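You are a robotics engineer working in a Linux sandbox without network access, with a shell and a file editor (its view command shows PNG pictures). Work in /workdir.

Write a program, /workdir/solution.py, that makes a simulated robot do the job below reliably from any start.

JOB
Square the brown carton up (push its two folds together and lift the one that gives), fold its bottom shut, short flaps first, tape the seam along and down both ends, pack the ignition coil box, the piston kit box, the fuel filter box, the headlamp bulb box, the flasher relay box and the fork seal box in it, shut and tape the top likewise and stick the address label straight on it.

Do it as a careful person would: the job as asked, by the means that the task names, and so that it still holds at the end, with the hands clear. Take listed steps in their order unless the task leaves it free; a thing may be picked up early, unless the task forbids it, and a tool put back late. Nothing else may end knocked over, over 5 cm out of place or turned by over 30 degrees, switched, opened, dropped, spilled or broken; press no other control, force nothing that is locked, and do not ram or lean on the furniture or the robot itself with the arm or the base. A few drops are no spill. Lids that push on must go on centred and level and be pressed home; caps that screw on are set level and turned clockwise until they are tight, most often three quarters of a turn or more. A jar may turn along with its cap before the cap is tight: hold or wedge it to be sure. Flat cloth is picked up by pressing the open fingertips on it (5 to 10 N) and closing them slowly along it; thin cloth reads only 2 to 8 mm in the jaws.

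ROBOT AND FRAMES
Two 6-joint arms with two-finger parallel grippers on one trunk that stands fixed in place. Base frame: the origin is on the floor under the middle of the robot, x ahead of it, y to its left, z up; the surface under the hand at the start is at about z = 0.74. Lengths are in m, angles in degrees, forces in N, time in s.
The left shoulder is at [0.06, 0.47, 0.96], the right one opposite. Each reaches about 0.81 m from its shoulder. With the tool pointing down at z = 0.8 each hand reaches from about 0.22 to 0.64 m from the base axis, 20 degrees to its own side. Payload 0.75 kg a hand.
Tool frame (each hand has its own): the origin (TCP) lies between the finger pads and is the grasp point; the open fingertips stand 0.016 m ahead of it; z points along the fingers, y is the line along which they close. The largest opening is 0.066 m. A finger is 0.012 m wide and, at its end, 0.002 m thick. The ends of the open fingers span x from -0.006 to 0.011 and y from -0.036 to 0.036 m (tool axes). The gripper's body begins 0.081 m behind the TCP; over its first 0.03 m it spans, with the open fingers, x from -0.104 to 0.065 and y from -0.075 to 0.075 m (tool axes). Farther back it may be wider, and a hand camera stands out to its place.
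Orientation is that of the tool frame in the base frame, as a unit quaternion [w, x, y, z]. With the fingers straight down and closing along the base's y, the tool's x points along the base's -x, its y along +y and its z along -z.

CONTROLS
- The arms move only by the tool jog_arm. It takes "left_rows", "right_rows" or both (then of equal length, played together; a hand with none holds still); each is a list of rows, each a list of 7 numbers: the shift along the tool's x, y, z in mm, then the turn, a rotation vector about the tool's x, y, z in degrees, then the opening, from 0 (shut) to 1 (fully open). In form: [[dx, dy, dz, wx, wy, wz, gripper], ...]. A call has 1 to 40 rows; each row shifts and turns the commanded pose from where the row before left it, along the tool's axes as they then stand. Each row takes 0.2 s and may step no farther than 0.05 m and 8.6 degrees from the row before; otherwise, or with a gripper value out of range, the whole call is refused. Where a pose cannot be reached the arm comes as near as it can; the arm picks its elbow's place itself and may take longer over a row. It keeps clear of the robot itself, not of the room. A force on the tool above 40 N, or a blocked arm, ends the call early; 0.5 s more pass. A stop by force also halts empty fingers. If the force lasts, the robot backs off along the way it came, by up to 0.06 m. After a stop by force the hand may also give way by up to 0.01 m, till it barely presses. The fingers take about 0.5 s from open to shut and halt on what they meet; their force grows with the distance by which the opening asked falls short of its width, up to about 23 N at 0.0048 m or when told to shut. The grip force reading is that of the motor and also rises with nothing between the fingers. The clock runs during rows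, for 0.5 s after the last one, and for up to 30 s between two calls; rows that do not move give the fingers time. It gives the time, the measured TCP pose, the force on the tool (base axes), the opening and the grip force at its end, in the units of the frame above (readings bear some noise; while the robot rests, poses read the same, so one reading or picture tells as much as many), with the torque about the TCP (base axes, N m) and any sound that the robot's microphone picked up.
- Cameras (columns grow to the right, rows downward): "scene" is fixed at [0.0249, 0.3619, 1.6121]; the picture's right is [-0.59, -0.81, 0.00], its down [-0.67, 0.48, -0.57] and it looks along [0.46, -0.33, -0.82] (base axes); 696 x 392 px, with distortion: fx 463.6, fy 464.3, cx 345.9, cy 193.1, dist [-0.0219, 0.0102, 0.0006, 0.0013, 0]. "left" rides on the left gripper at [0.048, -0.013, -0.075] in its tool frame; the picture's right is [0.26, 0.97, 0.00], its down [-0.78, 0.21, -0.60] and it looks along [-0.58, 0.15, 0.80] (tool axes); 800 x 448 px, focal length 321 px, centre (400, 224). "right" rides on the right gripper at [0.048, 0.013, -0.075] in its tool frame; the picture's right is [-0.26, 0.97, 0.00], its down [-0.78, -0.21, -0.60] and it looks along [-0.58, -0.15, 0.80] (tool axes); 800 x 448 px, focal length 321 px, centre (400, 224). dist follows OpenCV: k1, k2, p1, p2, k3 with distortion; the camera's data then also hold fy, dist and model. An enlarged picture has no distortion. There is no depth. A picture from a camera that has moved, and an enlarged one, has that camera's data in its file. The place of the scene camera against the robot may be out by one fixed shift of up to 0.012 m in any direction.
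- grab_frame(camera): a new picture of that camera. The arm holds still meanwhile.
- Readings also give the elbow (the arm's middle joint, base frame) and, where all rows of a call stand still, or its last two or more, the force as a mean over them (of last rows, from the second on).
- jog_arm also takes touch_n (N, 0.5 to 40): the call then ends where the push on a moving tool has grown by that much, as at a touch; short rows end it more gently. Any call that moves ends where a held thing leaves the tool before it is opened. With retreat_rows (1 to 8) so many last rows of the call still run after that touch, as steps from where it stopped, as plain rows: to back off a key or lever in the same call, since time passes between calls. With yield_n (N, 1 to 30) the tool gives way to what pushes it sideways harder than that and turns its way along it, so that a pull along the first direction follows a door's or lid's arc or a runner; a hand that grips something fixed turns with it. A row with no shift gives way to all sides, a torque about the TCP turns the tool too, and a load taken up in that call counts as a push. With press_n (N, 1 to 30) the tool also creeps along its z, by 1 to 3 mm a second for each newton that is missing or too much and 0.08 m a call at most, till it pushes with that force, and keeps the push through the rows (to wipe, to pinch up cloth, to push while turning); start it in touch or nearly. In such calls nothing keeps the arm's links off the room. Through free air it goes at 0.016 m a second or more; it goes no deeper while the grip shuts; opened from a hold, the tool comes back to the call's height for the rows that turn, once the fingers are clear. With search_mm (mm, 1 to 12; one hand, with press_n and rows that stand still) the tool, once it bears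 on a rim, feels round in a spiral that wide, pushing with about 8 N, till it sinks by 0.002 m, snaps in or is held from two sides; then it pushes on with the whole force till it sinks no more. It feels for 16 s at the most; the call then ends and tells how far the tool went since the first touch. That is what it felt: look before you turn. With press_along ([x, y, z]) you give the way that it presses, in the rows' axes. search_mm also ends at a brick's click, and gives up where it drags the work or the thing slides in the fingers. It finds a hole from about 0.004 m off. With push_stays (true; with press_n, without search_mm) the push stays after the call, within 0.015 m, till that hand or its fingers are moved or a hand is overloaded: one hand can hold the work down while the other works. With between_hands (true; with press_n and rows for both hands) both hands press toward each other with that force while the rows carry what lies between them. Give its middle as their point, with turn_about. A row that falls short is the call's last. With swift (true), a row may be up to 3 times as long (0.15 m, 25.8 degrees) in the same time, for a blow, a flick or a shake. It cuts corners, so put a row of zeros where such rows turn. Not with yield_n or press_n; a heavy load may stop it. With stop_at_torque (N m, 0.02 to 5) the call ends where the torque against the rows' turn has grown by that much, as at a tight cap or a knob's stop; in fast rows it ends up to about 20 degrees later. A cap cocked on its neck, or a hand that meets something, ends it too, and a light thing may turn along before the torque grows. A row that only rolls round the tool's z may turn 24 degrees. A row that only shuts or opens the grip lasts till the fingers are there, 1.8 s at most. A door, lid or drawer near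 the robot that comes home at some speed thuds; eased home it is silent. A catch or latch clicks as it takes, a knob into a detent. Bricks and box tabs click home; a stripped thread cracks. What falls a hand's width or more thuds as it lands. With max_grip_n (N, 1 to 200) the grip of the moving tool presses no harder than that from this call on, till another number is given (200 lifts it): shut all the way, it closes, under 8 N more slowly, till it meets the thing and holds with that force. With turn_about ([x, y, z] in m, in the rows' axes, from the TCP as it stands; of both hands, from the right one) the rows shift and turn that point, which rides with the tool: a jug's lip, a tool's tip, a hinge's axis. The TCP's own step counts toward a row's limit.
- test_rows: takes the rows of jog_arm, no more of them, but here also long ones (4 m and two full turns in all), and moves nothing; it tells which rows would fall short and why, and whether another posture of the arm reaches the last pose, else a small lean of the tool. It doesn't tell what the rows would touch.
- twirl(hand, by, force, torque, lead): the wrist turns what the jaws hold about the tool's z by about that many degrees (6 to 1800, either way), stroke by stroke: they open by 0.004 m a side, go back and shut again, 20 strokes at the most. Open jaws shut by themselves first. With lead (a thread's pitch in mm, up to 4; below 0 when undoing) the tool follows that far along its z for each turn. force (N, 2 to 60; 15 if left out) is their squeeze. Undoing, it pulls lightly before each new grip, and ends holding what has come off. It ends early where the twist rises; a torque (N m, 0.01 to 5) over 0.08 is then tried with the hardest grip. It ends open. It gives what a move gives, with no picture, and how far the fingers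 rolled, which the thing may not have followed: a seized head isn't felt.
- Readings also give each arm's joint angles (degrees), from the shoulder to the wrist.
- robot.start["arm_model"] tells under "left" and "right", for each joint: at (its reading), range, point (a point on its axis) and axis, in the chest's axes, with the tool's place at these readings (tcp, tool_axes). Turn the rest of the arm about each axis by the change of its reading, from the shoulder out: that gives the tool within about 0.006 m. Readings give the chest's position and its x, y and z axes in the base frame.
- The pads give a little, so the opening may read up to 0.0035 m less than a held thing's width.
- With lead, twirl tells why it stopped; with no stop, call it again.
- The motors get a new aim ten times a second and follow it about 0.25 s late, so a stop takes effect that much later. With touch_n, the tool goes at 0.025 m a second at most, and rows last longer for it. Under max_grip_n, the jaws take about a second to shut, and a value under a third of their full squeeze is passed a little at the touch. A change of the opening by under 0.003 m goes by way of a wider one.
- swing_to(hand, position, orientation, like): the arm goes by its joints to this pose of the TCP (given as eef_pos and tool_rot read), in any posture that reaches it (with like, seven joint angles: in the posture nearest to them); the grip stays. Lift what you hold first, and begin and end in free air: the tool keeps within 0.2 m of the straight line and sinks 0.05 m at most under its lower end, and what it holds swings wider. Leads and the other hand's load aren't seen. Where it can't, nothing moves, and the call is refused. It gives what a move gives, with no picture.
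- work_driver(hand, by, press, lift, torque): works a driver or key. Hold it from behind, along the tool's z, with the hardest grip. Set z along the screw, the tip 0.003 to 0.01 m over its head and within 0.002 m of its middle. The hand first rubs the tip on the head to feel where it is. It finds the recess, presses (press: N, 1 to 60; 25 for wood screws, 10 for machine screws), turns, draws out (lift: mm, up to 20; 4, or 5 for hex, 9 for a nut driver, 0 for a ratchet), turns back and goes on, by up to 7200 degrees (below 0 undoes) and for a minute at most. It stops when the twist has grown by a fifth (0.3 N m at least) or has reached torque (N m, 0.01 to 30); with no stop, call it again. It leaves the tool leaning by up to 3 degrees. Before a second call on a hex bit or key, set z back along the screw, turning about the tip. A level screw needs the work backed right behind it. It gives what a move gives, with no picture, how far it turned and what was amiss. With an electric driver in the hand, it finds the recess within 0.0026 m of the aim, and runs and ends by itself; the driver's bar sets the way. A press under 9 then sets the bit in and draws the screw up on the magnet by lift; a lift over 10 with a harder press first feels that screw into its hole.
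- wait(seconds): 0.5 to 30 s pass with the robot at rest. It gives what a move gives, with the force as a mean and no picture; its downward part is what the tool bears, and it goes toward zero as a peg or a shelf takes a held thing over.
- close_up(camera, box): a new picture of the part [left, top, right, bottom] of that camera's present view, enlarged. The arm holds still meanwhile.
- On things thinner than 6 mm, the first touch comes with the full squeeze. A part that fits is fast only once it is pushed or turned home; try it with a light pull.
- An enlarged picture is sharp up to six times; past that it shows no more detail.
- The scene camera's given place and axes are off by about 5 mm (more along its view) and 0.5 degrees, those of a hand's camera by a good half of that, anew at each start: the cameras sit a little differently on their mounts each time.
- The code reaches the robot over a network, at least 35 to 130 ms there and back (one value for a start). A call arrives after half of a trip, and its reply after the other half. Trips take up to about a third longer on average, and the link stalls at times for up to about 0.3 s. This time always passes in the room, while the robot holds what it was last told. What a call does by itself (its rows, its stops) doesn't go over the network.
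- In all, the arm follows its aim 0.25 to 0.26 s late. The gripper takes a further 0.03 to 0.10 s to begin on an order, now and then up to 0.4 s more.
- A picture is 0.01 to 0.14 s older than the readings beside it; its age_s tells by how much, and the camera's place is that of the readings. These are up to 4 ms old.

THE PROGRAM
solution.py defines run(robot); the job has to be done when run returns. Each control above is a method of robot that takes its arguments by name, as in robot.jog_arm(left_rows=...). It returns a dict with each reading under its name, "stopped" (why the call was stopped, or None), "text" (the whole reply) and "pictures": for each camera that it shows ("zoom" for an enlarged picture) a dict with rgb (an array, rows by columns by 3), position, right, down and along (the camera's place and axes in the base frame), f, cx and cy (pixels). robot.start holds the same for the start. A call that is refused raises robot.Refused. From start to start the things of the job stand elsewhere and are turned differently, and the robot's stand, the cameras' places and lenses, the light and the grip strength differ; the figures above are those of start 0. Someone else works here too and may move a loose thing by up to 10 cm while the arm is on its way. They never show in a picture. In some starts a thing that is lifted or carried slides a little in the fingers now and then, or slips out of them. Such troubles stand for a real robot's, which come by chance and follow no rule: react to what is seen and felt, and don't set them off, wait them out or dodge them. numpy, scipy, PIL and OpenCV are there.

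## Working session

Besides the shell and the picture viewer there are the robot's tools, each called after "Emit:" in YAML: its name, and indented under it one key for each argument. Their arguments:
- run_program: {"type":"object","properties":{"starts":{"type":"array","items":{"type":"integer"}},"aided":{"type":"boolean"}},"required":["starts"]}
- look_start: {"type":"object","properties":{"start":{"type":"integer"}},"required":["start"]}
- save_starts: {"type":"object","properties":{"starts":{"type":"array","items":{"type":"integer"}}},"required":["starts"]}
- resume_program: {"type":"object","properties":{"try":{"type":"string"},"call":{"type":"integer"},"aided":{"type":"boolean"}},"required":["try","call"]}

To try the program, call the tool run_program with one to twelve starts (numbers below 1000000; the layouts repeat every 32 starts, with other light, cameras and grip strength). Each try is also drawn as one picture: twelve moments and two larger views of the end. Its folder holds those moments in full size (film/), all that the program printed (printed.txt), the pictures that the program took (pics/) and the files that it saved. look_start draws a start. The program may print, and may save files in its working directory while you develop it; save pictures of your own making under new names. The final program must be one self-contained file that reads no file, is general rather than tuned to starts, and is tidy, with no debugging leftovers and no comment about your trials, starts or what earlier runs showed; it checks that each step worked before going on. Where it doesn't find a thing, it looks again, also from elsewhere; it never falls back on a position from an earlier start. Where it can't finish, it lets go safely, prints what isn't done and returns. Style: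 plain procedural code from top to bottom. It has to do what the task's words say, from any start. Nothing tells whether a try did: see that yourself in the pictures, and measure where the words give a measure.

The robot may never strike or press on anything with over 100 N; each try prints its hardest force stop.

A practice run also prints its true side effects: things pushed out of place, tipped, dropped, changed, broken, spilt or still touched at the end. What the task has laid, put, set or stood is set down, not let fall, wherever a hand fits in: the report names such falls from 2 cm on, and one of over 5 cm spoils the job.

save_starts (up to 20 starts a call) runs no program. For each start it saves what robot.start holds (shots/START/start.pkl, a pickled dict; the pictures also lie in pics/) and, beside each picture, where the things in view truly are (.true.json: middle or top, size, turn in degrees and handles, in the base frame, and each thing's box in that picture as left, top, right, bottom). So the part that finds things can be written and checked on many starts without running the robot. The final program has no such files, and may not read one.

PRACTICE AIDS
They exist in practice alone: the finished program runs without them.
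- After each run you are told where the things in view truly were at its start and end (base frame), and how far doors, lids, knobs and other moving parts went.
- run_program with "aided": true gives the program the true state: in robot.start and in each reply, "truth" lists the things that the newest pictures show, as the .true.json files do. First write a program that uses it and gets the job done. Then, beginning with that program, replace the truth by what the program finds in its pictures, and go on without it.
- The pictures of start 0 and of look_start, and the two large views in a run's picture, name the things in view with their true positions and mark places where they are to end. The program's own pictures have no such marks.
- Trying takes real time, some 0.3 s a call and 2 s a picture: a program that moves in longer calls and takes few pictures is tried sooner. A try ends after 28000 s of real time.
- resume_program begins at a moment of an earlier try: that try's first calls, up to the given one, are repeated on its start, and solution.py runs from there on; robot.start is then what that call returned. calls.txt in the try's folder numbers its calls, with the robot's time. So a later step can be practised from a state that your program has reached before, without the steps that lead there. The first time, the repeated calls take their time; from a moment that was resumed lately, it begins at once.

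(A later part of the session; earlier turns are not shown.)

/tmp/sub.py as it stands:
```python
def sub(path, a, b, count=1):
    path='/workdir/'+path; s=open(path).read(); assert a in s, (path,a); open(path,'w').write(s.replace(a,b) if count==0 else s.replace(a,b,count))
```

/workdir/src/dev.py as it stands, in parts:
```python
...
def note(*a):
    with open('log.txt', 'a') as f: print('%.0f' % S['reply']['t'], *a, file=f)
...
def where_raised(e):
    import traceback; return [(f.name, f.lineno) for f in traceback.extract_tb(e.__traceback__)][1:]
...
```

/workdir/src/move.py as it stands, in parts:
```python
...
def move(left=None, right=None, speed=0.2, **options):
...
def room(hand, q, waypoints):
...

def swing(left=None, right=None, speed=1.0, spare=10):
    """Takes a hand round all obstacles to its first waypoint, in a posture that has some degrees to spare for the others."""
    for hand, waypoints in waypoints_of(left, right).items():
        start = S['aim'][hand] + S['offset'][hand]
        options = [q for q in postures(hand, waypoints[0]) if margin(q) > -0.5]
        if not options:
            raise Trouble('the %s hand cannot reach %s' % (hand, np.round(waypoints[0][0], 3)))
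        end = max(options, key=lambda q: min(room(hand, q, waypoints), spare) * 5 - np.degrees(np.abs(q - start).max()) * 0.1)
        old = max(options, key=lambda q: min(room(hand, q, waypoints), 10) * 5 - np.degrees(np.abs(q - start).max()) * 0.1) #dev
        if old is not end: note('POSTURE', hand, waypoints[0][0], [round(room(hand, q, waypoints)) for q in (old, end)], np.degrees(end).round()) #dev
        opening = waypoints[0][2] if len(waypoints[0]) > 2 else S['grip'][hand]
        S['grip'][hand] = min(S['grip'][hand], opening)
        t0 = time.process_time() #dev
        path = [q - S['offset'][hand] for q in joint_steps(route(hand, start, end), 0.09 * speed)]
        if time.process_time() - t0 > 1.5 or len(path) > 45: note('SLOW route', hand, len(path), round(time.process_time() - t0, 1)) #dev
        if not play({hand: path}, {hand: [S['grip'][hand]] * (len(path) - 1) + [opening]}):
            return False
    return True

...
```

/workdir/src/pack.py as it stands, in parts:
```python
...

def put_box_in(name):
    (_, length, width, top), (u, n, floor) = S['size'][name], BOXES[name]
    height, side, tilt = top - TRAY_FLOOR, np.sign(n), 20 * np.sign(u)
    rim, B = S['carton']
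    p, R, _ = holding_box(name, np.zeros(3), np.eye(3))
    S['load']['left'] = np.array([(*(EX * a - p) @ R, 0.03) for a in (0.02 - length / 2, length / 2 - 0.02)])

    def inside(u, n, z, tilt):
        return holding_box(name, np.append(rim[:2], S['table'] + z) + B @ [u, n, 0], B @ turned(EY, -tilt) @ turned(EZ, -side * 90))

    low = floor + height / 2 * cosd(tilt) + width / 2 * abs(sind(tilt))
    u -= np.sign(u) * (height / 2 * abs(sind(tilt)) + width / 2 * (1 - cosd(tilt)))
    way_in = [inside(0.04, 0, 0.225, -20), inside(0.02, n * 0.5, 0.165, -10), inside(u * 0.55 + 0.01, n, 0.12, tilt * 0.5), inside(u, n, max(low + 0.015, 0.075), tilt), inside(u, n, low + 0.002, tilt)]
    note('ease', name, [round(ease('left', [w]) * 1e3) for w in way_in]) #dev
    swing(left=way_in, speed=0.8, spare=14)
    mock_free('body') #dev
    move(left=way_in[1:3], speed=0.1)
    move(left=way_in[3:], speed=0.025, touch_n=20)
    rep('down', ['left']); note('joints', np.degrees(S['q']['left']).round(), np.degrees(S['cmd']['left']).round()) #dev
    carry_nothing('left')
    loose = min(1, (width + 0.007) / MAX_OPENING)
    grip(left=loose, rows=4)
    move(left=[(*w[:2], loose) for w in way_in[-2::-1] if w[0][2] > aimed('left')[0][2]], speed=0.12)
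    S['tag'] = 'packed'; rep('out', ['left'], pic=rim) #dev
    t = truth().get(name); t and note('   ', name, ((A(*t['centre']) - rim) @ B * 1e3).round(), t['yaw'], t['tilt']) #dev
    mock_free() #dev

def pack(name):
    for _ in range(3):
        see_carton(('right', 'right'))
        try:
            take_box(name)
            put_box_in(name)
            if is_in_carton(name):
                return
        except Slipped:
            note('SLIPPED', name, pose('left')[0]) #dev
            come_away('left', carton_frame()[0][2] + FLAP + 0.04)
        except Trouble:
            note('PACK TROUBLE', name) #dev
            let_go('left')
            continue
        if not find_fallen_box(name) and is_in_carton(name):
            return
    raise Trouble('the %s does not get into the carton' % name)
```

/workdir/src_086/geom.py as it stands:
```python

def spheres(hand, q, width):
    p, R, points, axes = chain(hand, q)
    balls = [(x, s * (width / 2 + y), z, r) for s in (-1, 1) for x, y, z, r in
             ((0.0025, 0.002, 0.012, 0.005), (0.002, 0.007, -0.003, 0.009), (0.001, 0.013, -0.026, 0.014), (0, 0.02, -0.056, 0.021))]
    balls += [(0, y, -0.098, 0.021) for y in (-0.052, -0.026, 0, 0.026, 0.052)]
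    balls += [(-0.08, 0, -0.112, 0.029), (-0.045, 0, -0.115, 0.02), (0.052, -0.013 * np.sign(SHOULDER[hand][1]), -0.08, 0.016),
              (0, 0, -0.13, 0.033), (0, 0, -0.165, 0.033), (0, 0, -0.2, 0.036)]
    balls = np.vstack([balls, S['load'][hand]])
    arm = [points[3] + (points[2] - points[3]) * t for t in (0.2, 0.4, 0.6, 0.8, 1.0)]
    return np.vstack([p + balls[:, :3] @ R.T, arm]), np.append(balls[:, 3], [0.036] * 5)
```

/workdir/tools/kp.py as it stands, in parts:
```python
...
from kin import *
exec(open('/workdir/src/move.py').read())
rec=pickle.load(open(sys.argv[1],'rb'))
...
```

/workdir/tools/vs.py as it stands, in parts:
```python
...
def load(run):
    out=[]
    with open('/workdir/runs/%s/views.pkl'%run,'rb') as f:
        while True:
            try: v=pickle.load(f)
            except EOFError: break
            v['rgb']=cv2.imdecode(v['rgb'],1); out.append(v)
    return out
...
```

View /workdir/view/a.png

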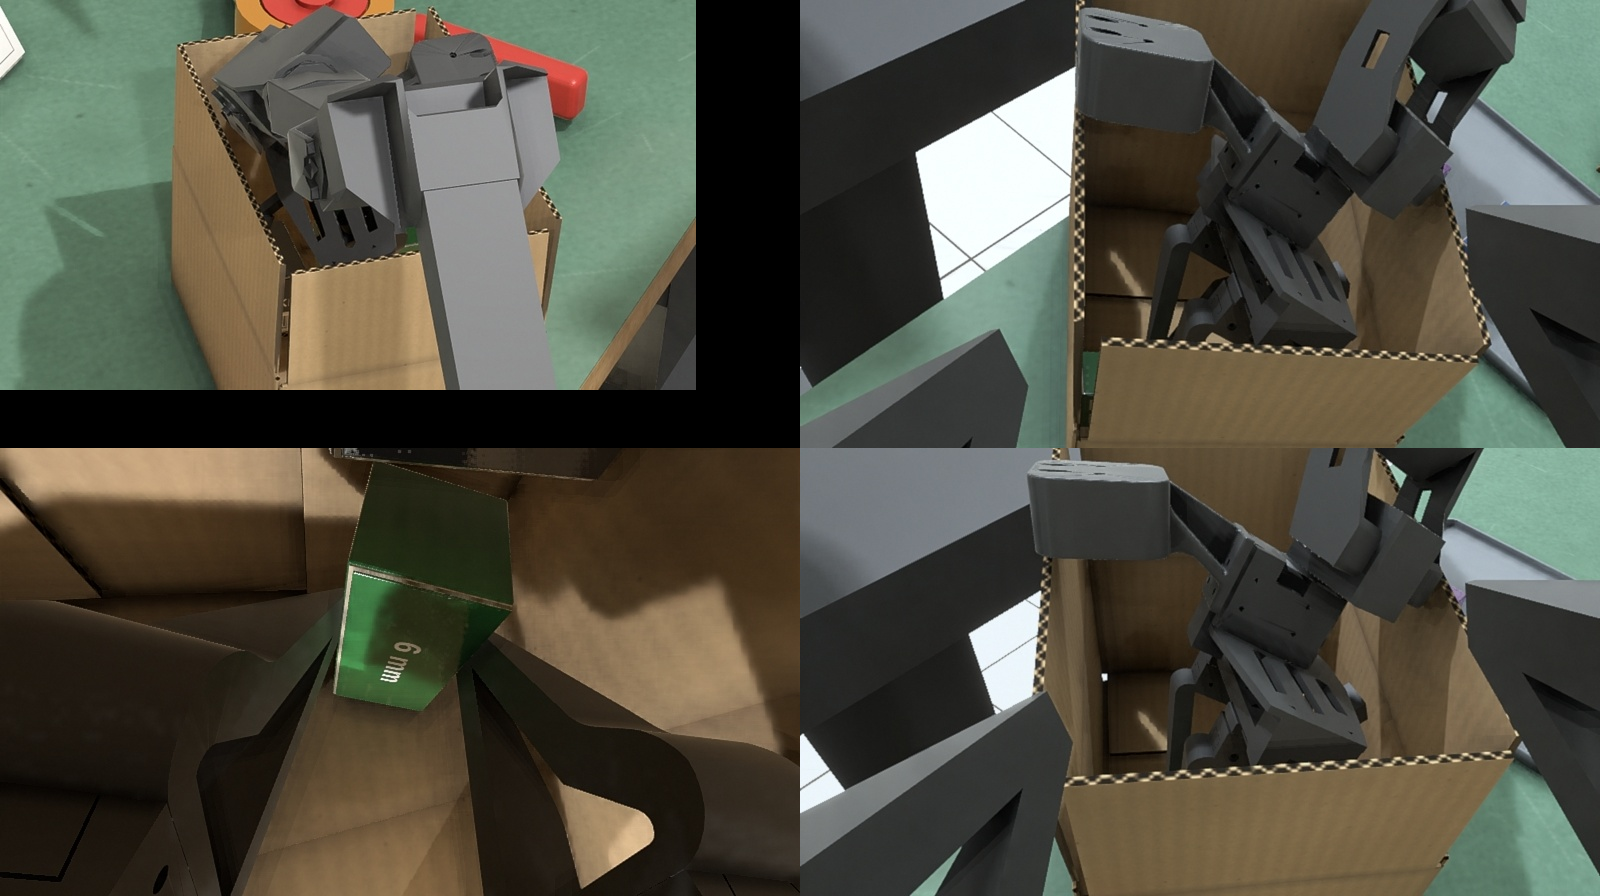

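```bash
cd /workdir && for f in runs/08[4-6]_*/log.txt runs/093*/log.txt; do a=$(grep -a '    piston kit box' $f | head -1 | cut -c1-60); b=$(sed -n '/CHECKPOINT pack_the_piston/,/CHECKPOINT pack_the_fuel/p' $f | grep -a ' down l' | cut -c1-24); c=$(grep -a '    fuel filter box' $f | head -1| cut -c1-60);  d=$(grep -a 'check fuel filter box 0.05' $f | head -1| cut -c30-70); [ -n "$b" ] && echo "$(echo $f | cut -d/ -f2) |$a | $b | $c | $d" | sed 's/  */ /g'; done
```

```text
084_start20 |630 piston kit box [-72. -42. -78.] -136.0 0 | 672 down l e[-1 -1 1] F[ | 676 fuel filter box [-59. 32. -80.] -136.0 0 | 5 1.35 [ 1. -4.] (-3,1,1.0)
084_start22 |649 piston kit box [-57. -41. -78.] -137.0 0 | 698 down l e[1 -1 1] F[0 | 702 fuel filter box [-49. 32. -80.] -134.0 0 | 5 1.8 [-2. -1.] (14,-10,-2.0)
084_start23 |649 piston kit box [-62. -37. -76.] -137.0 0 | 693 down l e[0 -1 -1] F[ | 697 fuel filter box [-53. 35. -79.] -135.0 0 | 5 1.5 [-6. -2.] (7,-7,-1.0)
084_start24 |659 piston kit box [-70. -41. -80.] -136.0 0 | 718 down l e[-2 0 -1] F[ | 722 fuel filter box [-57. 34. -82.] 45.0 0 | 5 1.66 [-6. -0.] (-2,-6,-1.0)
084_start25 |665 piston kit box [-60. -47. -78.] -134.0 0 | 714 down l e[-3 1 0] F[- | 718 fuel filter box [-52. 30. -80.] -134.0 0 | 5 1.68 [-2. 1.] (3,-9,-2.0)
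084_start26 |822 piston kit box [-59. -41. -76.] -138.0 0 | 891 down l e[-2 2 -1] F[ | 896 fuel filter box [-52. 37. -79.] -134.0 0 | 5 1.66 [-8. -1.] (10,-6,-1.0)
084_start27 |631 piston kit box [-63. -41. -78.] -138.0 0 | 672 down l e[-1 0 -1] F[ | 676 fuel filter box [-54. 32. -81.] -136.0 0 | 5 1.58 [-4. -1.] (2,-5,-2.0)
085_start21 |636 piston kit box [-76. -44. -79.] -138.0 0 | 679 down l e[-1 1 -3] F[ | 683 fuel filter box [-62. 29. -82.] -135.0 0 | 5 1.53 [-7. -1.] (-9,-4,-2.0)
085_start33 |641 piston kit box [-67. -42. -75.] -135.0 0 | 688 down l e[-1 0 0] F[0 | 692 fuel filter box [-61. 32. -78.] -135.0 0 | 5 1.56 [0. 0.] (4,-1,-2.0)
085_start36 |664 piston kit box [-66. -39. -77.] -135.0 0 | 711 down l e[-1 -1 1] F[ | 715 fuel filter box [-58. 35. -79.] -130.0 0 | 5 1.42 [-8. -1.] (-1,-6,3.0)
085_start38 |635 piston kit box [-69. -37. -76.] -136.0 0 | 678 down l e[-1 0 0] F[0 | 682 fuel filter box [-61. 38. -79.] -135.0 0 | 5 1.57 [-5. -1.] (1,-3,1.0)
085_start39 |658 piston kit box [-66. -39. -73.] -138.0 0 | 706 down l e[-6 -6 14] F | 712 fuel filter box [-70. 38. -75.] -137.0 0 | 5 1.63 [-1. -0.] (2,-3,0.0)
085_start42 |623 piston kit box [-69. -39. -77.] -136.0 0 | 670 down l e[-1 1 -1] F[ | 674 fuel filter box [-58. 34. -80.] -135.0 0 | 5 1.45 [-7. -1.] (-0,-6,0.0)
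085_start45 |637 piston kit box [-70. -45. -76.] -135.0 0 | 703 down l e[-1 -1 1] F[ | 708 fuel filter box [-63. 28. -79.] -136.0 0 | 5 1.7 [-4. -2.] (-7,-5,0.0)
086_start26 |748 piston kit box [-61. -37. -76.] -143.0 0 | 789 down l e[-4 -4 12] F | 794 fuel filter box [-65. 41. -78.] -140.0 0 | 5 1.66 [-7. -1.] (8,-7,0.0)
086_start32 |609 piston kit box [-67. -36. -77.] -135.0 0 | 656 down l e[0 -1 1] F[2 | 661 fuel filter box [-60. 36. -80.] -135.0 0 | 5 1.55 [-4. 0.] (4,-3,-1.0)
086_start34 |741 piston kit box [-62. -41. -77.] -136.0 0 | 791 down l e[-5 -7 12] F | 796 fuel filter box [-65. 39. -79.] -136.0 0 | 5 1.48 [-4. -0.] (5,-9,0.0)
086_start35 |639 piston kit box [-64. -43. -77.] -135.0 0 | 682 down l e[-2 2 0] F[- | 686 fuel filter box [-55. 33. -80.] -136.0 0 | 5 1.62 [ 4. -1.] (1,2,-1.0)
086_start37 |621 piston kit box [-64. -41. -78.] -135.0 0 | 668 down l e[-2 -2 1] F[ | 672 fuel filter box [-57. 34. -81.] -136.0 0 | 5 1.72 [-5. 1.] (1,-6,1.0)
086_start40 |622 piston kit box [-66. -36. -75.] -135.0 0 | 667 down l e[-1 0 0] F[- | 672 fuel filter box [-54. 40. -78.] -135.0 0 | 5 1.83 [-6. -1.] (1,-5,1.0)
086_start41 |644 piston kit box [-73. -43. -77.] -136.0 0 | 691 down l e[-4 -8 12] F | 695 fuel filter box [-73. 40. -80.] -138.0 0 | 5 1.65 [-4. -1.] (-6,-2,-1.0)
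086_start58 |659 piston kit box [-63. -35. -75.] -142.0 0 | 702 down l e[-4 -4 12] F | 708 fuel filter box [-67. 42. -77.] -140.0 0 | 5 1.29 [-17. -2.] (9,-17,0.0)
093_start16 |750 piston kit box [-58. -39. -78.] -138.0 0 | 800 down l e[0 -3 9] F[1 | 804 fuel filter box [-58. 30. -81.] -143.0 0 | 5 1.06 [23. 1.] (-1,21,-3.0)
093_start17 |656 piston kit box [-58. -39. -81.] 45.0 0 | 706 down l e[-2 -2 3] F[ | 711 fuel filter box [-48. 38. -83.] -136.0 0 | 5 0.64 [ 2. -0.] (4,-3,-1.0)
093_start2 |746 piston kit box [-58. -43. -76.] -136.0 0 | 797 down l e[-1 -3 1] F[ | 801 fuel filter box [-56. 31. -78.] -138.0 0 | 5 1.62 [0. 0.] (5,-6,-1.0)
093_start26 |798 piston kit box [-55. -36. -76.] -137.0 0 | 843 down l e[4 -5 26] F[ | 847 fuel filter box [-66. 36. -79.] -138.0 0 | 5 1.71 [-4. -2.] (10,-6,-1.0)
093_start31 |726 piston kit box [-68. -43. -70.] -140.0 0 | 768 down l e[-4 0 -1] F[ | 773 fuel filter box [-66. 36. -73.] -140.0 0 | 5 1.92 [-1. -0.] (-2,4,3.0)
093_start47 |642 piston kit box [-61. -44. -77.] -137.0 0 | 690 down l e[6 -7 26] F[ | 694 fuel filter box [-64. 28. -79.] -138.0 0 | 5 1.81 [-6. -1.] (2,-11,0.0)
093_start63 |719 piston kit box [-68. -43. -71.] -141.0 0 | 762 down l e[-3 -1 -1] F | 766 fuel filter box [-63. 35. -74.] -138.0 0 | 5 1.87 [-1. -0.] (-1,4,0.0)
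```

```bash
cd /workdir && diff runs/087_start34/solution.py runs/088_start34/solution.py | head -40; diff <(sed -n '/^def holding_box/,/^def pack/p' runs/088_start34/solution.py) <(sed -n '/^def holding_box/,/^def pack/p' runs/093_start47/solution.py); for f in runs/093*/log.txt; do grep -a ' down l e\[[^]]*\] F\[[^]]*\] w[3-6][0-9] (' $f | sed 's/.*down l //; s/ F.*//' | tr '\n' ' '; echo; done; grep -a -h "fall" runs/089*/printed.txt | head
```

```text
69,72d68
< def jacobian(hand, q):
<     p, R, points, axes = chain(hand, q)
<     return np.vstack([np.cross(axes, p - points).T, axes.T])
< 
101c97
<     p, R, points, axes = chain(hand, q)
---
>     p, R, points, _ = chain(hand, q)
415,418d410
< def felt(hand):
<     q = S['q'][hand]
<     return np.linalg.lstsq(compliance(hand, q), S['cmd'][hand] - q - S['lag'][hand] - sag_and_friction(hand, q)[0], rcond=None)[0]
< 
578a571,579
> def jacobian(hand, q):
>     p, R, points, axes = chain(hand, q)
>     return np.vstack([np.cross(axes, p - points).T, axes.T])
> 
> def felt(hand):
>     q = S['q'][hand]
>     return np.linalg.lstsq(compliance(hand, q), S['cmd'][hand] - q - S['lag'][hand] - sag_and_friction(hand, q)[0], rcond=None)[0]
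> 
> 
582c583,584
< TRAY_FLOOR, GUN_MIDDLE, TAPING_PLACE = 0.004, 0.029, np.array([0.39, -0.05, 147])
---
> TRAY_FLOOR, GUN_MIDDLE = 0.004, 0.029
> TAPING_PLACE = np.array([0.39, -0.05, 147])
1477,1478c1479
<     roller, G = S['gun']
<     rate = pose('right')[1] @ G @ [0.033, 0.2, 0] @ carton_frame()[1]
---
>     rate = pose('right')[1] @ S['gun'][1] @ [0.033, 0.2, 0] @ carton_frame()[1]
1589c1590
<     R = axes @ tool([-sind(25), 0, -cosd(25)], EX)
---
>     R = axes @ tool([-sind(28), 0, -cosd(28)], EX)
1593c1594
<     _, length, width, top = S['size'][name]
e[1 1 -2] e[0 -3 9] e[0 2 0] e[-2 -1 1] e[-3 0 -1] e[0 -1 3] 
e[3 3 3] e[-2 -2 3] 
e[1 2 -1] e[-1 -3 1] e[2 1 0] e[-3 0 0] e[-3 0 -1] e[0 -1 3] 
e[0 3 0] e[4 -5 26] e[1 3 -1] e[-4 1 -2] e[-2 1 -2] e[0 1 -1] 
e[3 4 -1] e[-4 0 -1] e[3 2 1] e[-3 2 -1] e[-2 0 1] e[-2 0 -2] 

e[2 2 0] e[6 -7 26] e[1 4 -1] e[-2 -1 0] e[-3 0 1] e[0 -2 5] 
e[3 4 0] e[-3 -1 -1] e[3 2 -1] e[-1 -1 1] e[-2 -2 0] e[-2 -2 -2] 
```

```bash
cd /workdir && python3 - <<'E'
exec(open('/workdir/tools/sub.py').read())
sub('src/move.py', "def swing(left=None, right=None, speed=1.0, spare=10):", "def swing(left=None, right=None, speed=1.0, spare=10, flip=False):")
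sub('src/move.py', "        end = max(options, key=lambda q: min(room(hand, q, waypoints), spare) * 5 - np.degrees(np.abs(q - start).max()) * 0.1)\n",
 "        end = max(options, key=lambda q: min(room(hand, q, waypoints), spare) * 5 - np.degrees(np.abs(q - start).max()) * 0.1 + 30 * (flip and q[4] < 0))\n")
sub('src/pack.py', "    swing(left=way_in, speed=0.8, spare=14)\n", "    swing(left=way_in, speed=0.8, spare=14, flip=u < 0 < n)\n")
sub('src/pack.py', "def put_box_in(name):\n", 'def put_box_in(name):\n    """For the far right corner the wrist is flipped, so that its housing stays clear of the flaps."""\n')
E
cat tools/m.sh; cat tools/tidy.py | head -30; grep -n "BOXES" src/carton.py; tools/mk.sh; time tools/m.sh 3 17 31 26 2 | grep -v 'q5\|test line\|body.: 0\|fold_\|hold_again' | cut -c1-200; grep -a "ways\|joints\|POSTURE" /tmp/mock/log.txt | cut -c1-150
```

```text
#!/bin/bash
for s in "$@"; do python3 /workdir/tools/mock.py $s 2>&1 | grep -E "WARN|mock ok|Error|test line" | awk '/^WARN/{k=$0; sub(/^WARN call [0-9]+ /,"",k); sub(/\|.*/,"",k); gsub(/[-0-9]/,"",k); if(seen[k]++>=2) next} {print}' | cut -c1-420; done
"""Adds docstrings and section headings, wraps long lines, and checks that the code itself is unchanged."""
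import ast, io, re, sys, tokenize
WIDTH = 140
SECTIONS = {'HANDS =': 'Geometry of the arms', 'HL, HW, HH': 'The things of the job', 'MAX_OPENING =': 'Moving the arms', 'def tip(': 'Hands on the standing carton',
            'def take_picture(': 'Calibrating arms and cameras', 'TABLE_COLOUR =': 'Reading pictures', 'FLAT = block': 'Finding the things', 'FLAT_PLACE =': 'Squaring the carton up',
            'def fold_short_flap(': 'Folding the flaps', 'WALL_PRESS,': 'Taping', 'def turn_over(': 'Packing', 'LABEL_LENGTH,': 'Labelling', 'def look_round(': 'The job'}
COMMENTS = {'HL, HW, HH': "The carton's inner half length, half width and half height, its flaps' length and its board's thickness.",
            'BOXES =': "In packing order: each box's place in the carton along U and N, and the height of what it stands on.",
            'THINGS =': "Colour, length and width of each thing's top, and the top's height over the table.",
            'ROLLER, NOSE': "The tape gun's roller and nose, from the middle of its handle.",
            'STIFFNESS =': 'Of the joints, in N m per radian.',
            'CLUTTER_TOP,': 'Bounds of the room that free moves keep to.',
            'SURVEY =': "Views of the left camera, mirrored for the right one: its place, the point on the table that it looks at, and its roll.",
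            'OTHER_VIEWS =': 'Shifts of a camera for one more look.',
            'FLAT_PLACE =': 'Where both hands can work on the flat carton: x, y and turn.',
            'TAPING_PLACE =': 'Where the carton stands for folding and taping: x, y and turn.',
            'WALL_PRESS,': "The roller's push on an end wall, and how far it goes down that wall.",
            'IN_JAWS,': 'Where the jaws take the handle, by how much the handle is raised, and the slant at which the gun then hangs.'}
DOCS = {'Trouble': 'A step cannot be finished.', 'Slipped': 'A held thing has left the fingers.',
        'tool': 'The rotation whose z is given and whose x is as near to the given one as it can be.',
        'chain': "The tool's pose, and a point on each joint's axis with that axis.",
        'ik': 'The joint angles for a pose that lie nearest to the given ones; None if it is too far.',
        'margin': 'Degrees left to the nearest end of a joint.',
        'spheres': 'Centres and radii of balls that cover the forearm, the hand and its load.',
        'sag_and_friction': 'By how much the soft joints give way to gravity, and how far friction makes them trail.',
        'compliance': 'By how much each joint gives way to a force at the point of contact.',
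        'command': 'The joint angles to ask for so that the arm comes to its aim and pushes as wanted.',
        'resync': "Makes the robot's commanded pose a known one.",
        'pose': 'Where the hand is.', 'aimed': 'Where the hand is meant to be.',
        'play': 'Follows joint paths, ending with the push; False if a touch ended it. After any other stop it goes on once, more slowly.',
3:BOXES = {'piston kit box': (-0.068, -0.038, 0.007), 'fuel filter box': (-0.068, 0.033, 0.007), 'flasher relay box': (0.068, -0.038, 0.007),
WARN call 215 {'left right': -3} | put_box_in move(left=way_in[3:], speed=0.025, touch_n=20)
WARN call 216 {'left right': -3} | put_box_in grip(left=loose, rows=4)
WARN call 230 {'left left': -8, 'left right': 0} | put_box_in move(left=way_in[3:], speed=0.025, touch_n=20)
WARN call 231 {'left left': -8, 'left right': 0} | put_box_in grip(left=loose, rows=4)
WARN call 232 {'left left': 0} | put_box_in move(left=[(*w[:2], loose) for w in way_in[-2::-1] if w[0][2] > aimed(
WARN call 258 {'left left': -8} | put_box_in move(left=way_in[3:], speed=0.025, touch_n=20)
WARN call 381 {'left jump': -2} | tape_seam move(left=[shifted(across, EZ * 0.02), shifted(aside, EZ * 0.02), shif
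mock ok, t=1214
WARN call 215 {'left right': -3} | put_box_in move(left=way_in[3:], speed=0.025, touch_n=20)
WARN call 216 {'left right': -3} | put_box_in grip(left=loose, rows=4)
WARN call 229 {'left left': -8, 'left right': 0} | put_box_in move(left=way_in[3:], speed=0.025, touch_n=20)
WARN call 230 {'left left': -8, 'left right': 0} | put_box_in grip(left=loose, rows=4)
WARN call 231 {'left left': 0} | put_box_in move(left=[(*w[:2], loose) for w in way_in[-2::-1] if w[0][2] > aimed(
mock ok, t=728
WARN call 216 {'left near': -9, 'left left': -5} | take_box swing(left=[hover, around, lifted])
WARN call 217 {'left near': -1} | take_box move(left=near, speed=0.08)
WARN call 223 {'left right': -3} | put_box_in move(left=way_in[3:], speed=0.025, touch_n=20)
WARN call 224 {'left right': -3} | put_box_in grip(left=loose, rows=4)
WARN call 237 {'left left': -8, 'left right': 0} | put_box_in move(left=way_in[3:], speed=0.025, touch_n=20)
WARN call 238 {'left left': -8, 'left right': 0} | put_box_in grip(left=loose, rows=4)
WARN call 265 {'left left': -8} | put_box_in move(left=way_in[3:], speed=0.025, touch_n=20)
WARN call 266 {'left left': -8} | put_box_in grip(left=loose, rows=4)
WARN call 288 {'left near': -2} | take_box if not has_moved(name, 'left', foot, axes, 0.002 * attempt) and move(l
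WARN call 387 {'left jump': -2} | tape_seam move(left=[shifted(across, EZ * 0.02), shifted(aside, EZ * 0.02), shif
mock ok, t=1230
WARN call 227 {'left right': -3} | put_box_in move(left=way_in[3:], speed=0.025, touch_n=20)
WARN call 228 {'left right': -3} | put_box_in grip(left=loose, rows=4)
WARN call 241 {'left left': -8, 'left right': 0} | put_box_in move(left=way_in[3:], speed=0.025, touch_n=20)
WARN call 242 {'left left': -8, 'left right': 0} | put_box_in grip(left=loose, rows=4)
WARN call 269 {'left left': -8} | put_box_in move(left=way_in[3:], speed=0.025, touch_n=20)
WARN call 270 {'left left': -8} | put_box_in grip(left=loose, rows=4)
WARN call 391 {'left jump': -2} | tape_seam move(left=[shifted(across, EZ * 0.02), shifted(aside, EZ * 0.02), shif
mock ok, t=1216
WARN call 252 {'left right': -3} | put_box_in move(left=way_in[3:], speed=0.025, touch_n=20)
WARN call 253 {'left right': -3} | put_box_in grip(left=loose, rows=4)
WARN call 268 {'left left': -8, 'left right': 0} | put_box_in move(left=way_in[3:], speed=0.025, touch_n=20)
WARN call 269 {'left left': -8, 'left right': 0} | put_box_in grip(left=loose, rows=4)
WARN call 270 {'left left': 0} | put_box_in move(left=[(*w[:2], loose) for w in way_in[-2::-1] if w[0][2] > aimed(
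WARN call 296 {'left left': -8} | put_box_in move(left=way_in[3:], speed=0.025, touch_n=20)
WARN call 418 {'left jump': -2} | tape_seam move(left=[shifted(across, EZ * 0.02), shifted(aside, EZ * 0.02), shif
mock ok, t=1286
616 joints [ -65.   59.  -40.   37.   64. -124.] [ -65.   59.  -40.   37.   64. -124.]
657 joints [-51.  55. -32. 143. -51. -66.] [-51.  55. -32. 143. -51. -66.]
703 joints [ -64.   64.  -50.   23.  101. -100.] [ -64.   64.  -50.   23.  101. -100.]
743 joints [-51.  59. -38. 151. -89. -90.] [-51.  59. -38. 151. -89. -90.]
785 joints [-51.  56. -35. 150. -70. -80.] [-51.  56. -35. 150. -70. -80.]
830 joints [-51.  54. -35. 150. -72. -81.] [-51.  54. -35. 150. -72. -81.]
600 joints [ -61.   54.  -30. -142.  -60.   52.] [ -61.   54.  -30. -142.  -60.   52.]
644 joints [-47.  51. -23. -39.  48. 117.] [-47.  51. -23. -39.  48. 117.]
690 joints [ -61.   58.  -38.   22.   95. -103.] [ -61.   58.  -38.   22.   95. -103.]
730 joints [-47.  54. -28. 151. -85. -88.] [-47.  54. -28. 151. -85. -88.]
777 joints [-47.  52. -25. 149. -66. -77.] [-47.  52. -25. 149. -66. -77.]
822 joints [-47.  49. -26. 149. -68. -79.] [-47.  49. -26. 149. -68. -79.]
579 ways [(np.float64(0.218), 55, True), (np.float64(0.284), 42, False)]
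602 joints [ -61.   54.  -30. -142.  -60.   52.] [ -61.   54.  -30. -142.  -60.   52.]
621 ways [(np.float64(0.158), 57, False), (np.float64(0.184), 51, True)]
636 POSTURE left [0.353 0.066 0.984] [19, 19] [-43.  17.  -2. 146. -61. -69.]
654 joints [-47.  51. -23. 141. -48. -63.] [-47.  51. -23. 141. -48. -63.]
675 ways [(np.float64(0.016), 81, False), (np.float64(0.095), 58, True)]
704 joints [ -61.   58.  -38.   22.   95. -103.] [ -61.   58.  -38.   22.   95. -103.]
722 ways [(np.float64(0.086), 71, False), (np.float64(0.203), 42, True)]
744 joints [-47.  54. -28. 151. -85. -88.] [-47.  54. -28. 151. -85. -88.]
766 ways [(np.float64(0.063), 71, False), (np.float64(0.107), 58, True)]
791 joints [-47.  52. -25. 149. -66. -77.] [-47.  52. -25. 149. -66. -77.]
814 ways [(np.float64(0.177), 59, False), (np.float64(0.285), 34, True)]
836 joints [-47.  49. -26. 149. -68. -79.] [-47.  49. -26. 149. -68. -79.]
580 ways [(np.float64(0.131), 69, False), (np.float64(0.313), 28, True)]
604 joints [ -61.   54.  -30.   38.   60. -128.] [ -61.   54.  -30.   38.   60. -128.]
626 ways [(np.float64(0.164), 66, False), (np.float64(0.387), 17, True)]
648 joints [-47.  51. -23. 141. -48. -63.] [-47.  51. -23. 141. -48. -63.]
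669 ways [(np.float64(0.063), 81, True), (np.float64(0.32), 3, False)]
696 ways [(np.float64(0.063), 81, True), (np.float64(0.32), 3, False)]
714 ways [(np.float64(0.063), 81, True), (np.float64(0.32), 3, False)]
594 ways [(np.float64(0.15), 67, True), (np.float64(0.341), 26, False)]
618 joints [ -65.   59.  -40.   37.   64. -124.] [ -65.   59.  -40.   37.   64. -124.]
635 ways [(np.float64(0.109), 69, False), (np.float64(0.244), 36, True)]
659 joints [-51.  55. -32. 143. -51. -66.] [-51.  55. -32. 143. -51. -66.]
678 ways [(np.float64(-0.045), 90, False), (np.float64(0.109), 47, True)]
705 joints [ -64.   64.  -50.   23.  101. -100.] [ -64.   64.  -50.   23.  101. -100.]
722 ways [(np.float64(0.015), 88, False), (np.float64(0.2), 30, True)]
745 joints [-51.  59. -38. 151. -89. -90.] [-51.  59. -38. 151. -89. -90.]
763 ways [(np.float64(0.036), 80, False), (np.float64(0.155), 43, True)]
787 joints [-51.  56. -35. 150. -70. -80.] [-51.  56. -35. 150. -70. -80.]
806 ways [(np.float64(0.084), 75, False), (np.float64(0.264), 23, True)]
832 joints [-51.  54. -35. 150. -72. -81.] [-51.  54. -35. 150. -72. -81.]
598 ways [(np.float64(0.209), 58, True), (np.float64(0.349), 32, False)]
621 joints [ -63.   55.  -33.   38.   62. -127.] [ -63.   55.  -33.   38.   62. -127.]
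640 ways [(np.float64(0.159), 61, False), (np.float64(0.245), 42, True)]
664 joints [-49.  53. -26. 142. -49. -64.] [-49.  53. -26. 142. -49. -64.]
684 ways [(np.float64(0.008), 85, False), (np.float64(0.132), 49, True)]
711 joints [ -62.   60.  -42.   22.   97. -102.] [ -62.   60.  -42.   22.   97. -102.]
729 ways [(np.float64(0.074), 76, False), (np.float64(0.233), 33, True)]
752 joints [-49.  55. -32. 151. -86. -89.] [-49.  55. -32. 151. -86. -89.]
772 ways [(np.float64(0.075), 72, False), (np.float64(0.163), 48, True)]
796 joints [-49.  53. -28. 149. -67. -78.] [-49.  53. -28. 149. -67. -78.]
817 ways [(np.float64(0.152), 64, False), (np.float64(0.307), 26, True)]
841 joints [-49.  51. -29. 150. -70. -80.] [-49.  51. -29. 150. -70. -80.]
658 ways [(np.float64(0.158), 62, True), (np.float64(0.246), 42, False)]
682 joints [ -61.   54.  -30. -142.  -60.   52.] [ -61.   54.  -30. -142.  -60.   52.]
701 ways [(np.float64(0.098), 66, False), (np.float64(0.141), 54, True)]
719 POSTURE left [0.353 0.065 0.984] [19, 19] [-43.  17.  -2. 146. -61. -69.]
738 joints [-47.  51. -23. 141. -48. -63.] [-47.  51. -23. 141. -48. -63.]
759 ways [(np.float64(-0.046), 90, False), (np.float64(0.042), 66, True)]
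786 joints [ -61.   58.  -38.   22.   95. -103.] [ -61.   58.  -38.   22.   95. -103.]
804 ways [(np.float64(0.025), 82, False), (np.float64(0.147), 46, True)]
827 joints [-47.  54. -29. 151. -85. -88.] [-47.  54. -29. 151. -85. -88.]
848 ways [(np.float64(0.004), 83, False), (np.float64(0.061), 63, True)]
870 joints [-47.  52. -25. 149. -66. -77.] [-47.  52. -25. 149. -66. -77.]
891 ways [(np.float64(0.116), 66, False), (np.float64(0.227), 37, True)]
913 joints [-47.  49. -26. 149. -68. -79.] [-47.  49. -26. 149. -68. -79.]
real	1m22.424s
user	1m17.151s
sys	0m2.196s
```

```bash
cd /workdir; grep -a -n "TROUBLE\|UNREACHED" /tmp/mock/log.txt | tail -12 | cut -c1-220; grep -a -B3 -A22 "^669 ways" /tmp/mock/log.txt | cut -c1-200
```

```text
835:669 PACK TROUBLE flasher relay box
837:696 PACK TROUBLE flasher relay box
839:714 PACK TROUBLE flasher relay box
840:721 TROUBLE the flasher relay box does not get into the carton [('pack', 1706)]
652     fuel filter box [ 259. -162.  -82.] -4.0 0
659 inside fuel filter box 0.037 37045
659 CHECKPOINT pack_the_fuel_filter_box call 342
669 ways [(np.float64(0.063), 81, True), (np.float64(0.32), 3, False)]
669 PACK TROUBLE flasher relay box
696 ways [(np.float64(0.063), 81, True), (np.float64(0.32), 3, False)]
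696 PACK TROUBLE flasher relay box
714 ways [(np.float64(0.063), 81, True), (np.float64(0.32), 3, False)]
714 PACK TROUBLE flasher relay box
721 TROUBLE the flasher relay box does not get into the carton [('pack', 1706)]
134 calibrated [50, 50, 50, 50, 50, 50, 50, 50, 50, 50, 50, 50, 50, 50, 50, 50, 50, 50, 50, 50, 50, 50, 50, 50] [[0.0, 0.0, 0.0, 0.0, 0.0, 0.0], [0.0, 0.0, 0.0, 0.0, 0.0, 0.0]] [0. 0. 0. 0. 0. 0.]
134 CHECKPOINT find_the_things call 77
142 felt down left 9.8
143 at the tray l e[6 -4 19] F[-2 2 -16] w20 ([0.434, -0.045, 0.742], -88.0, 0) 
146 pushed l e[10 2 16] F[-2 2 -15] w20 ([0.434, -0.045, 0.742], -88.0, 0) 
155 room 0.081 0.091 [  0.486  -0.065 -96.   ]
167 slid l e[9 5 15] F[5 -5 -23] w20 r e[1 4 2] F[2 1 -8] w20 ([0.434, -0.045, 0.742], -88.0, 0) 
177 room 0.091 0.089 [  0.486  -0.061 -95.   ]
187 felt down left 14.2
199 pinned [  21.7 -133.6    5.9] [  27.1 -116.5   12.2] [  20.7 -118.3   -2.1] l e[2 -1 3] F[-1 2 -1] w20 ([0.434, -0.045, 0.742], -88.0, 0) 
207 lifted l e[4 -6 18] F[0 0 -6] w20 r e[7 6 15] F[4 4 -19] w66 ([0.434, -0.045, 0.742], -88.0, 0) 
222 sheared l e[2 -6 8] F[0 0 -5] w20 r e[3 5 10] F[-1 -2 -3] w66 ([0.434, -0.045, 0.742], -88.0, 0) 
259 sheared l e[1 -8 7] F[-1 2 -2] w20 r e[3 5 10] F[-1 -2 -3] w66 ([0.434, -0.045, 0.742], -88.0, 0) 
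285 pinch l e[2 0 17] F[5 -6 -7] w66 r e[2 4 9] F[-1 -1 -2] w20 ([0.434, -0.045, 0.742], -88.0, 0) 
292 down l e[2 0 17] F[5 -6 -7] w66 r e[-1 2 2] F[0 -1 -1] w20 ([0.434, -0.045, 0.742], -88.0, 0) 
304 CHECKPOINT square_the_carton_up call 167
```

```bash
cd /workdir && python3 - <<'E'
exec(open('/workdir/tools/sub.py').read())
sub('src/pack.py', """        except Trouble:
            note('PACK TROUBLE', name) #dev""", """        except Trouble:
            import sys; note('PACK TROUBLE', name, sys.exc_info()[1], where_raised(sys.exc_info()[1])) #dev""")
E
tools/mk.sh; tools/m.sh 17 | tail -1; grep -a "TROUBLE\|UNREACHED" /tmp/mock/log.txt | tail -4 | cut -c1-260; cat src/geom.py; python3 - <<'E'
import json,glob
T=json.load(open(glob.glob('/workdir/shots/17/pics/*scene*.true.json')[0]))
for t in (T if isinstance(T,list) else T.get('things',T)):
    if 'box' in t['name'] or 'tray' in t['name']: print(t['name'],t.get('centre'),t.get('yaw'))
E
```

```text
mock ok, t=728
669 PACK TROUBLE flasher relay box the left hand cannot reach [0.494 0.414 0.863] [('take_box', 1644), ('swing', 367)]
696 PACK TROUBLE flasher relay box the left hand cannot reach [0.494 0.414 0.863] [('take_box', 1644), ('swing', 367)]
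714 PACK TROUBLE flasher relay box the left hand cannot reach [0.494 0.414 0.863] [('take_box', 1644), ('swing', 367)]
721 TROUBLE the flasher relay box does not get into the carton [('pack', 1706)]

def spheres(hand, q, width):
    p, R, points, _ = chain(hand, q)
    balls = [(x, s * (width / 2 + y), z, r) for s in (-1, 1) for x, y, z, r in
             ((0.0025, 0.002, 0.012, 0.005), (0.002, 0.007, -0.003, 0.009), (0.001, 0.013, -0.026, 0.014), (0, 0.02, -0.056, 0.021))]
    balls += [(0, y, -0.098, 0.021) for y in (-0.052, -0.026, 0, 0.026, 0.052)]
    balls += [(-0.08, 0, -0.112, 0.029), (-0.045, 0, -0.115, 0.02), (0.052, -0.013 * np.sign(SHOULDER[hand][1]), -0.08, 0.016),
              (0, 0, -0.13, 0.033), (0, 0, -0.165, 0.033), (0, 0, -0.2, 0.036)]
    balls = np.vstack([balls, S['load'][hand]])
    arm = [points[3] + (points[2] - points[3]) * t for t in (0.2, 0.4, 0.6, 0.8, 1.0)]
    return np.vstack([p + balls[:, :3] @ R.T, arm]), np.append(balls[:, 3], [0.036] * 5)
ignition coil box [0.329, 0.421, 0.764] 1.0
piston kit box [0.312, 0.234, 0.765] 3.0
fuel filter box [0.317, 0.326, 0.762] -4.0
headlamp bulb box [0.427, 0.324, 0.763] 2.0
flasher relay box [0.439, 0.419, 0.763] -5.0
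fork seal box [0.418, 0.232, 0.756] -3.0
order tray [0.372, 0.325, 0.746] -1.0
```

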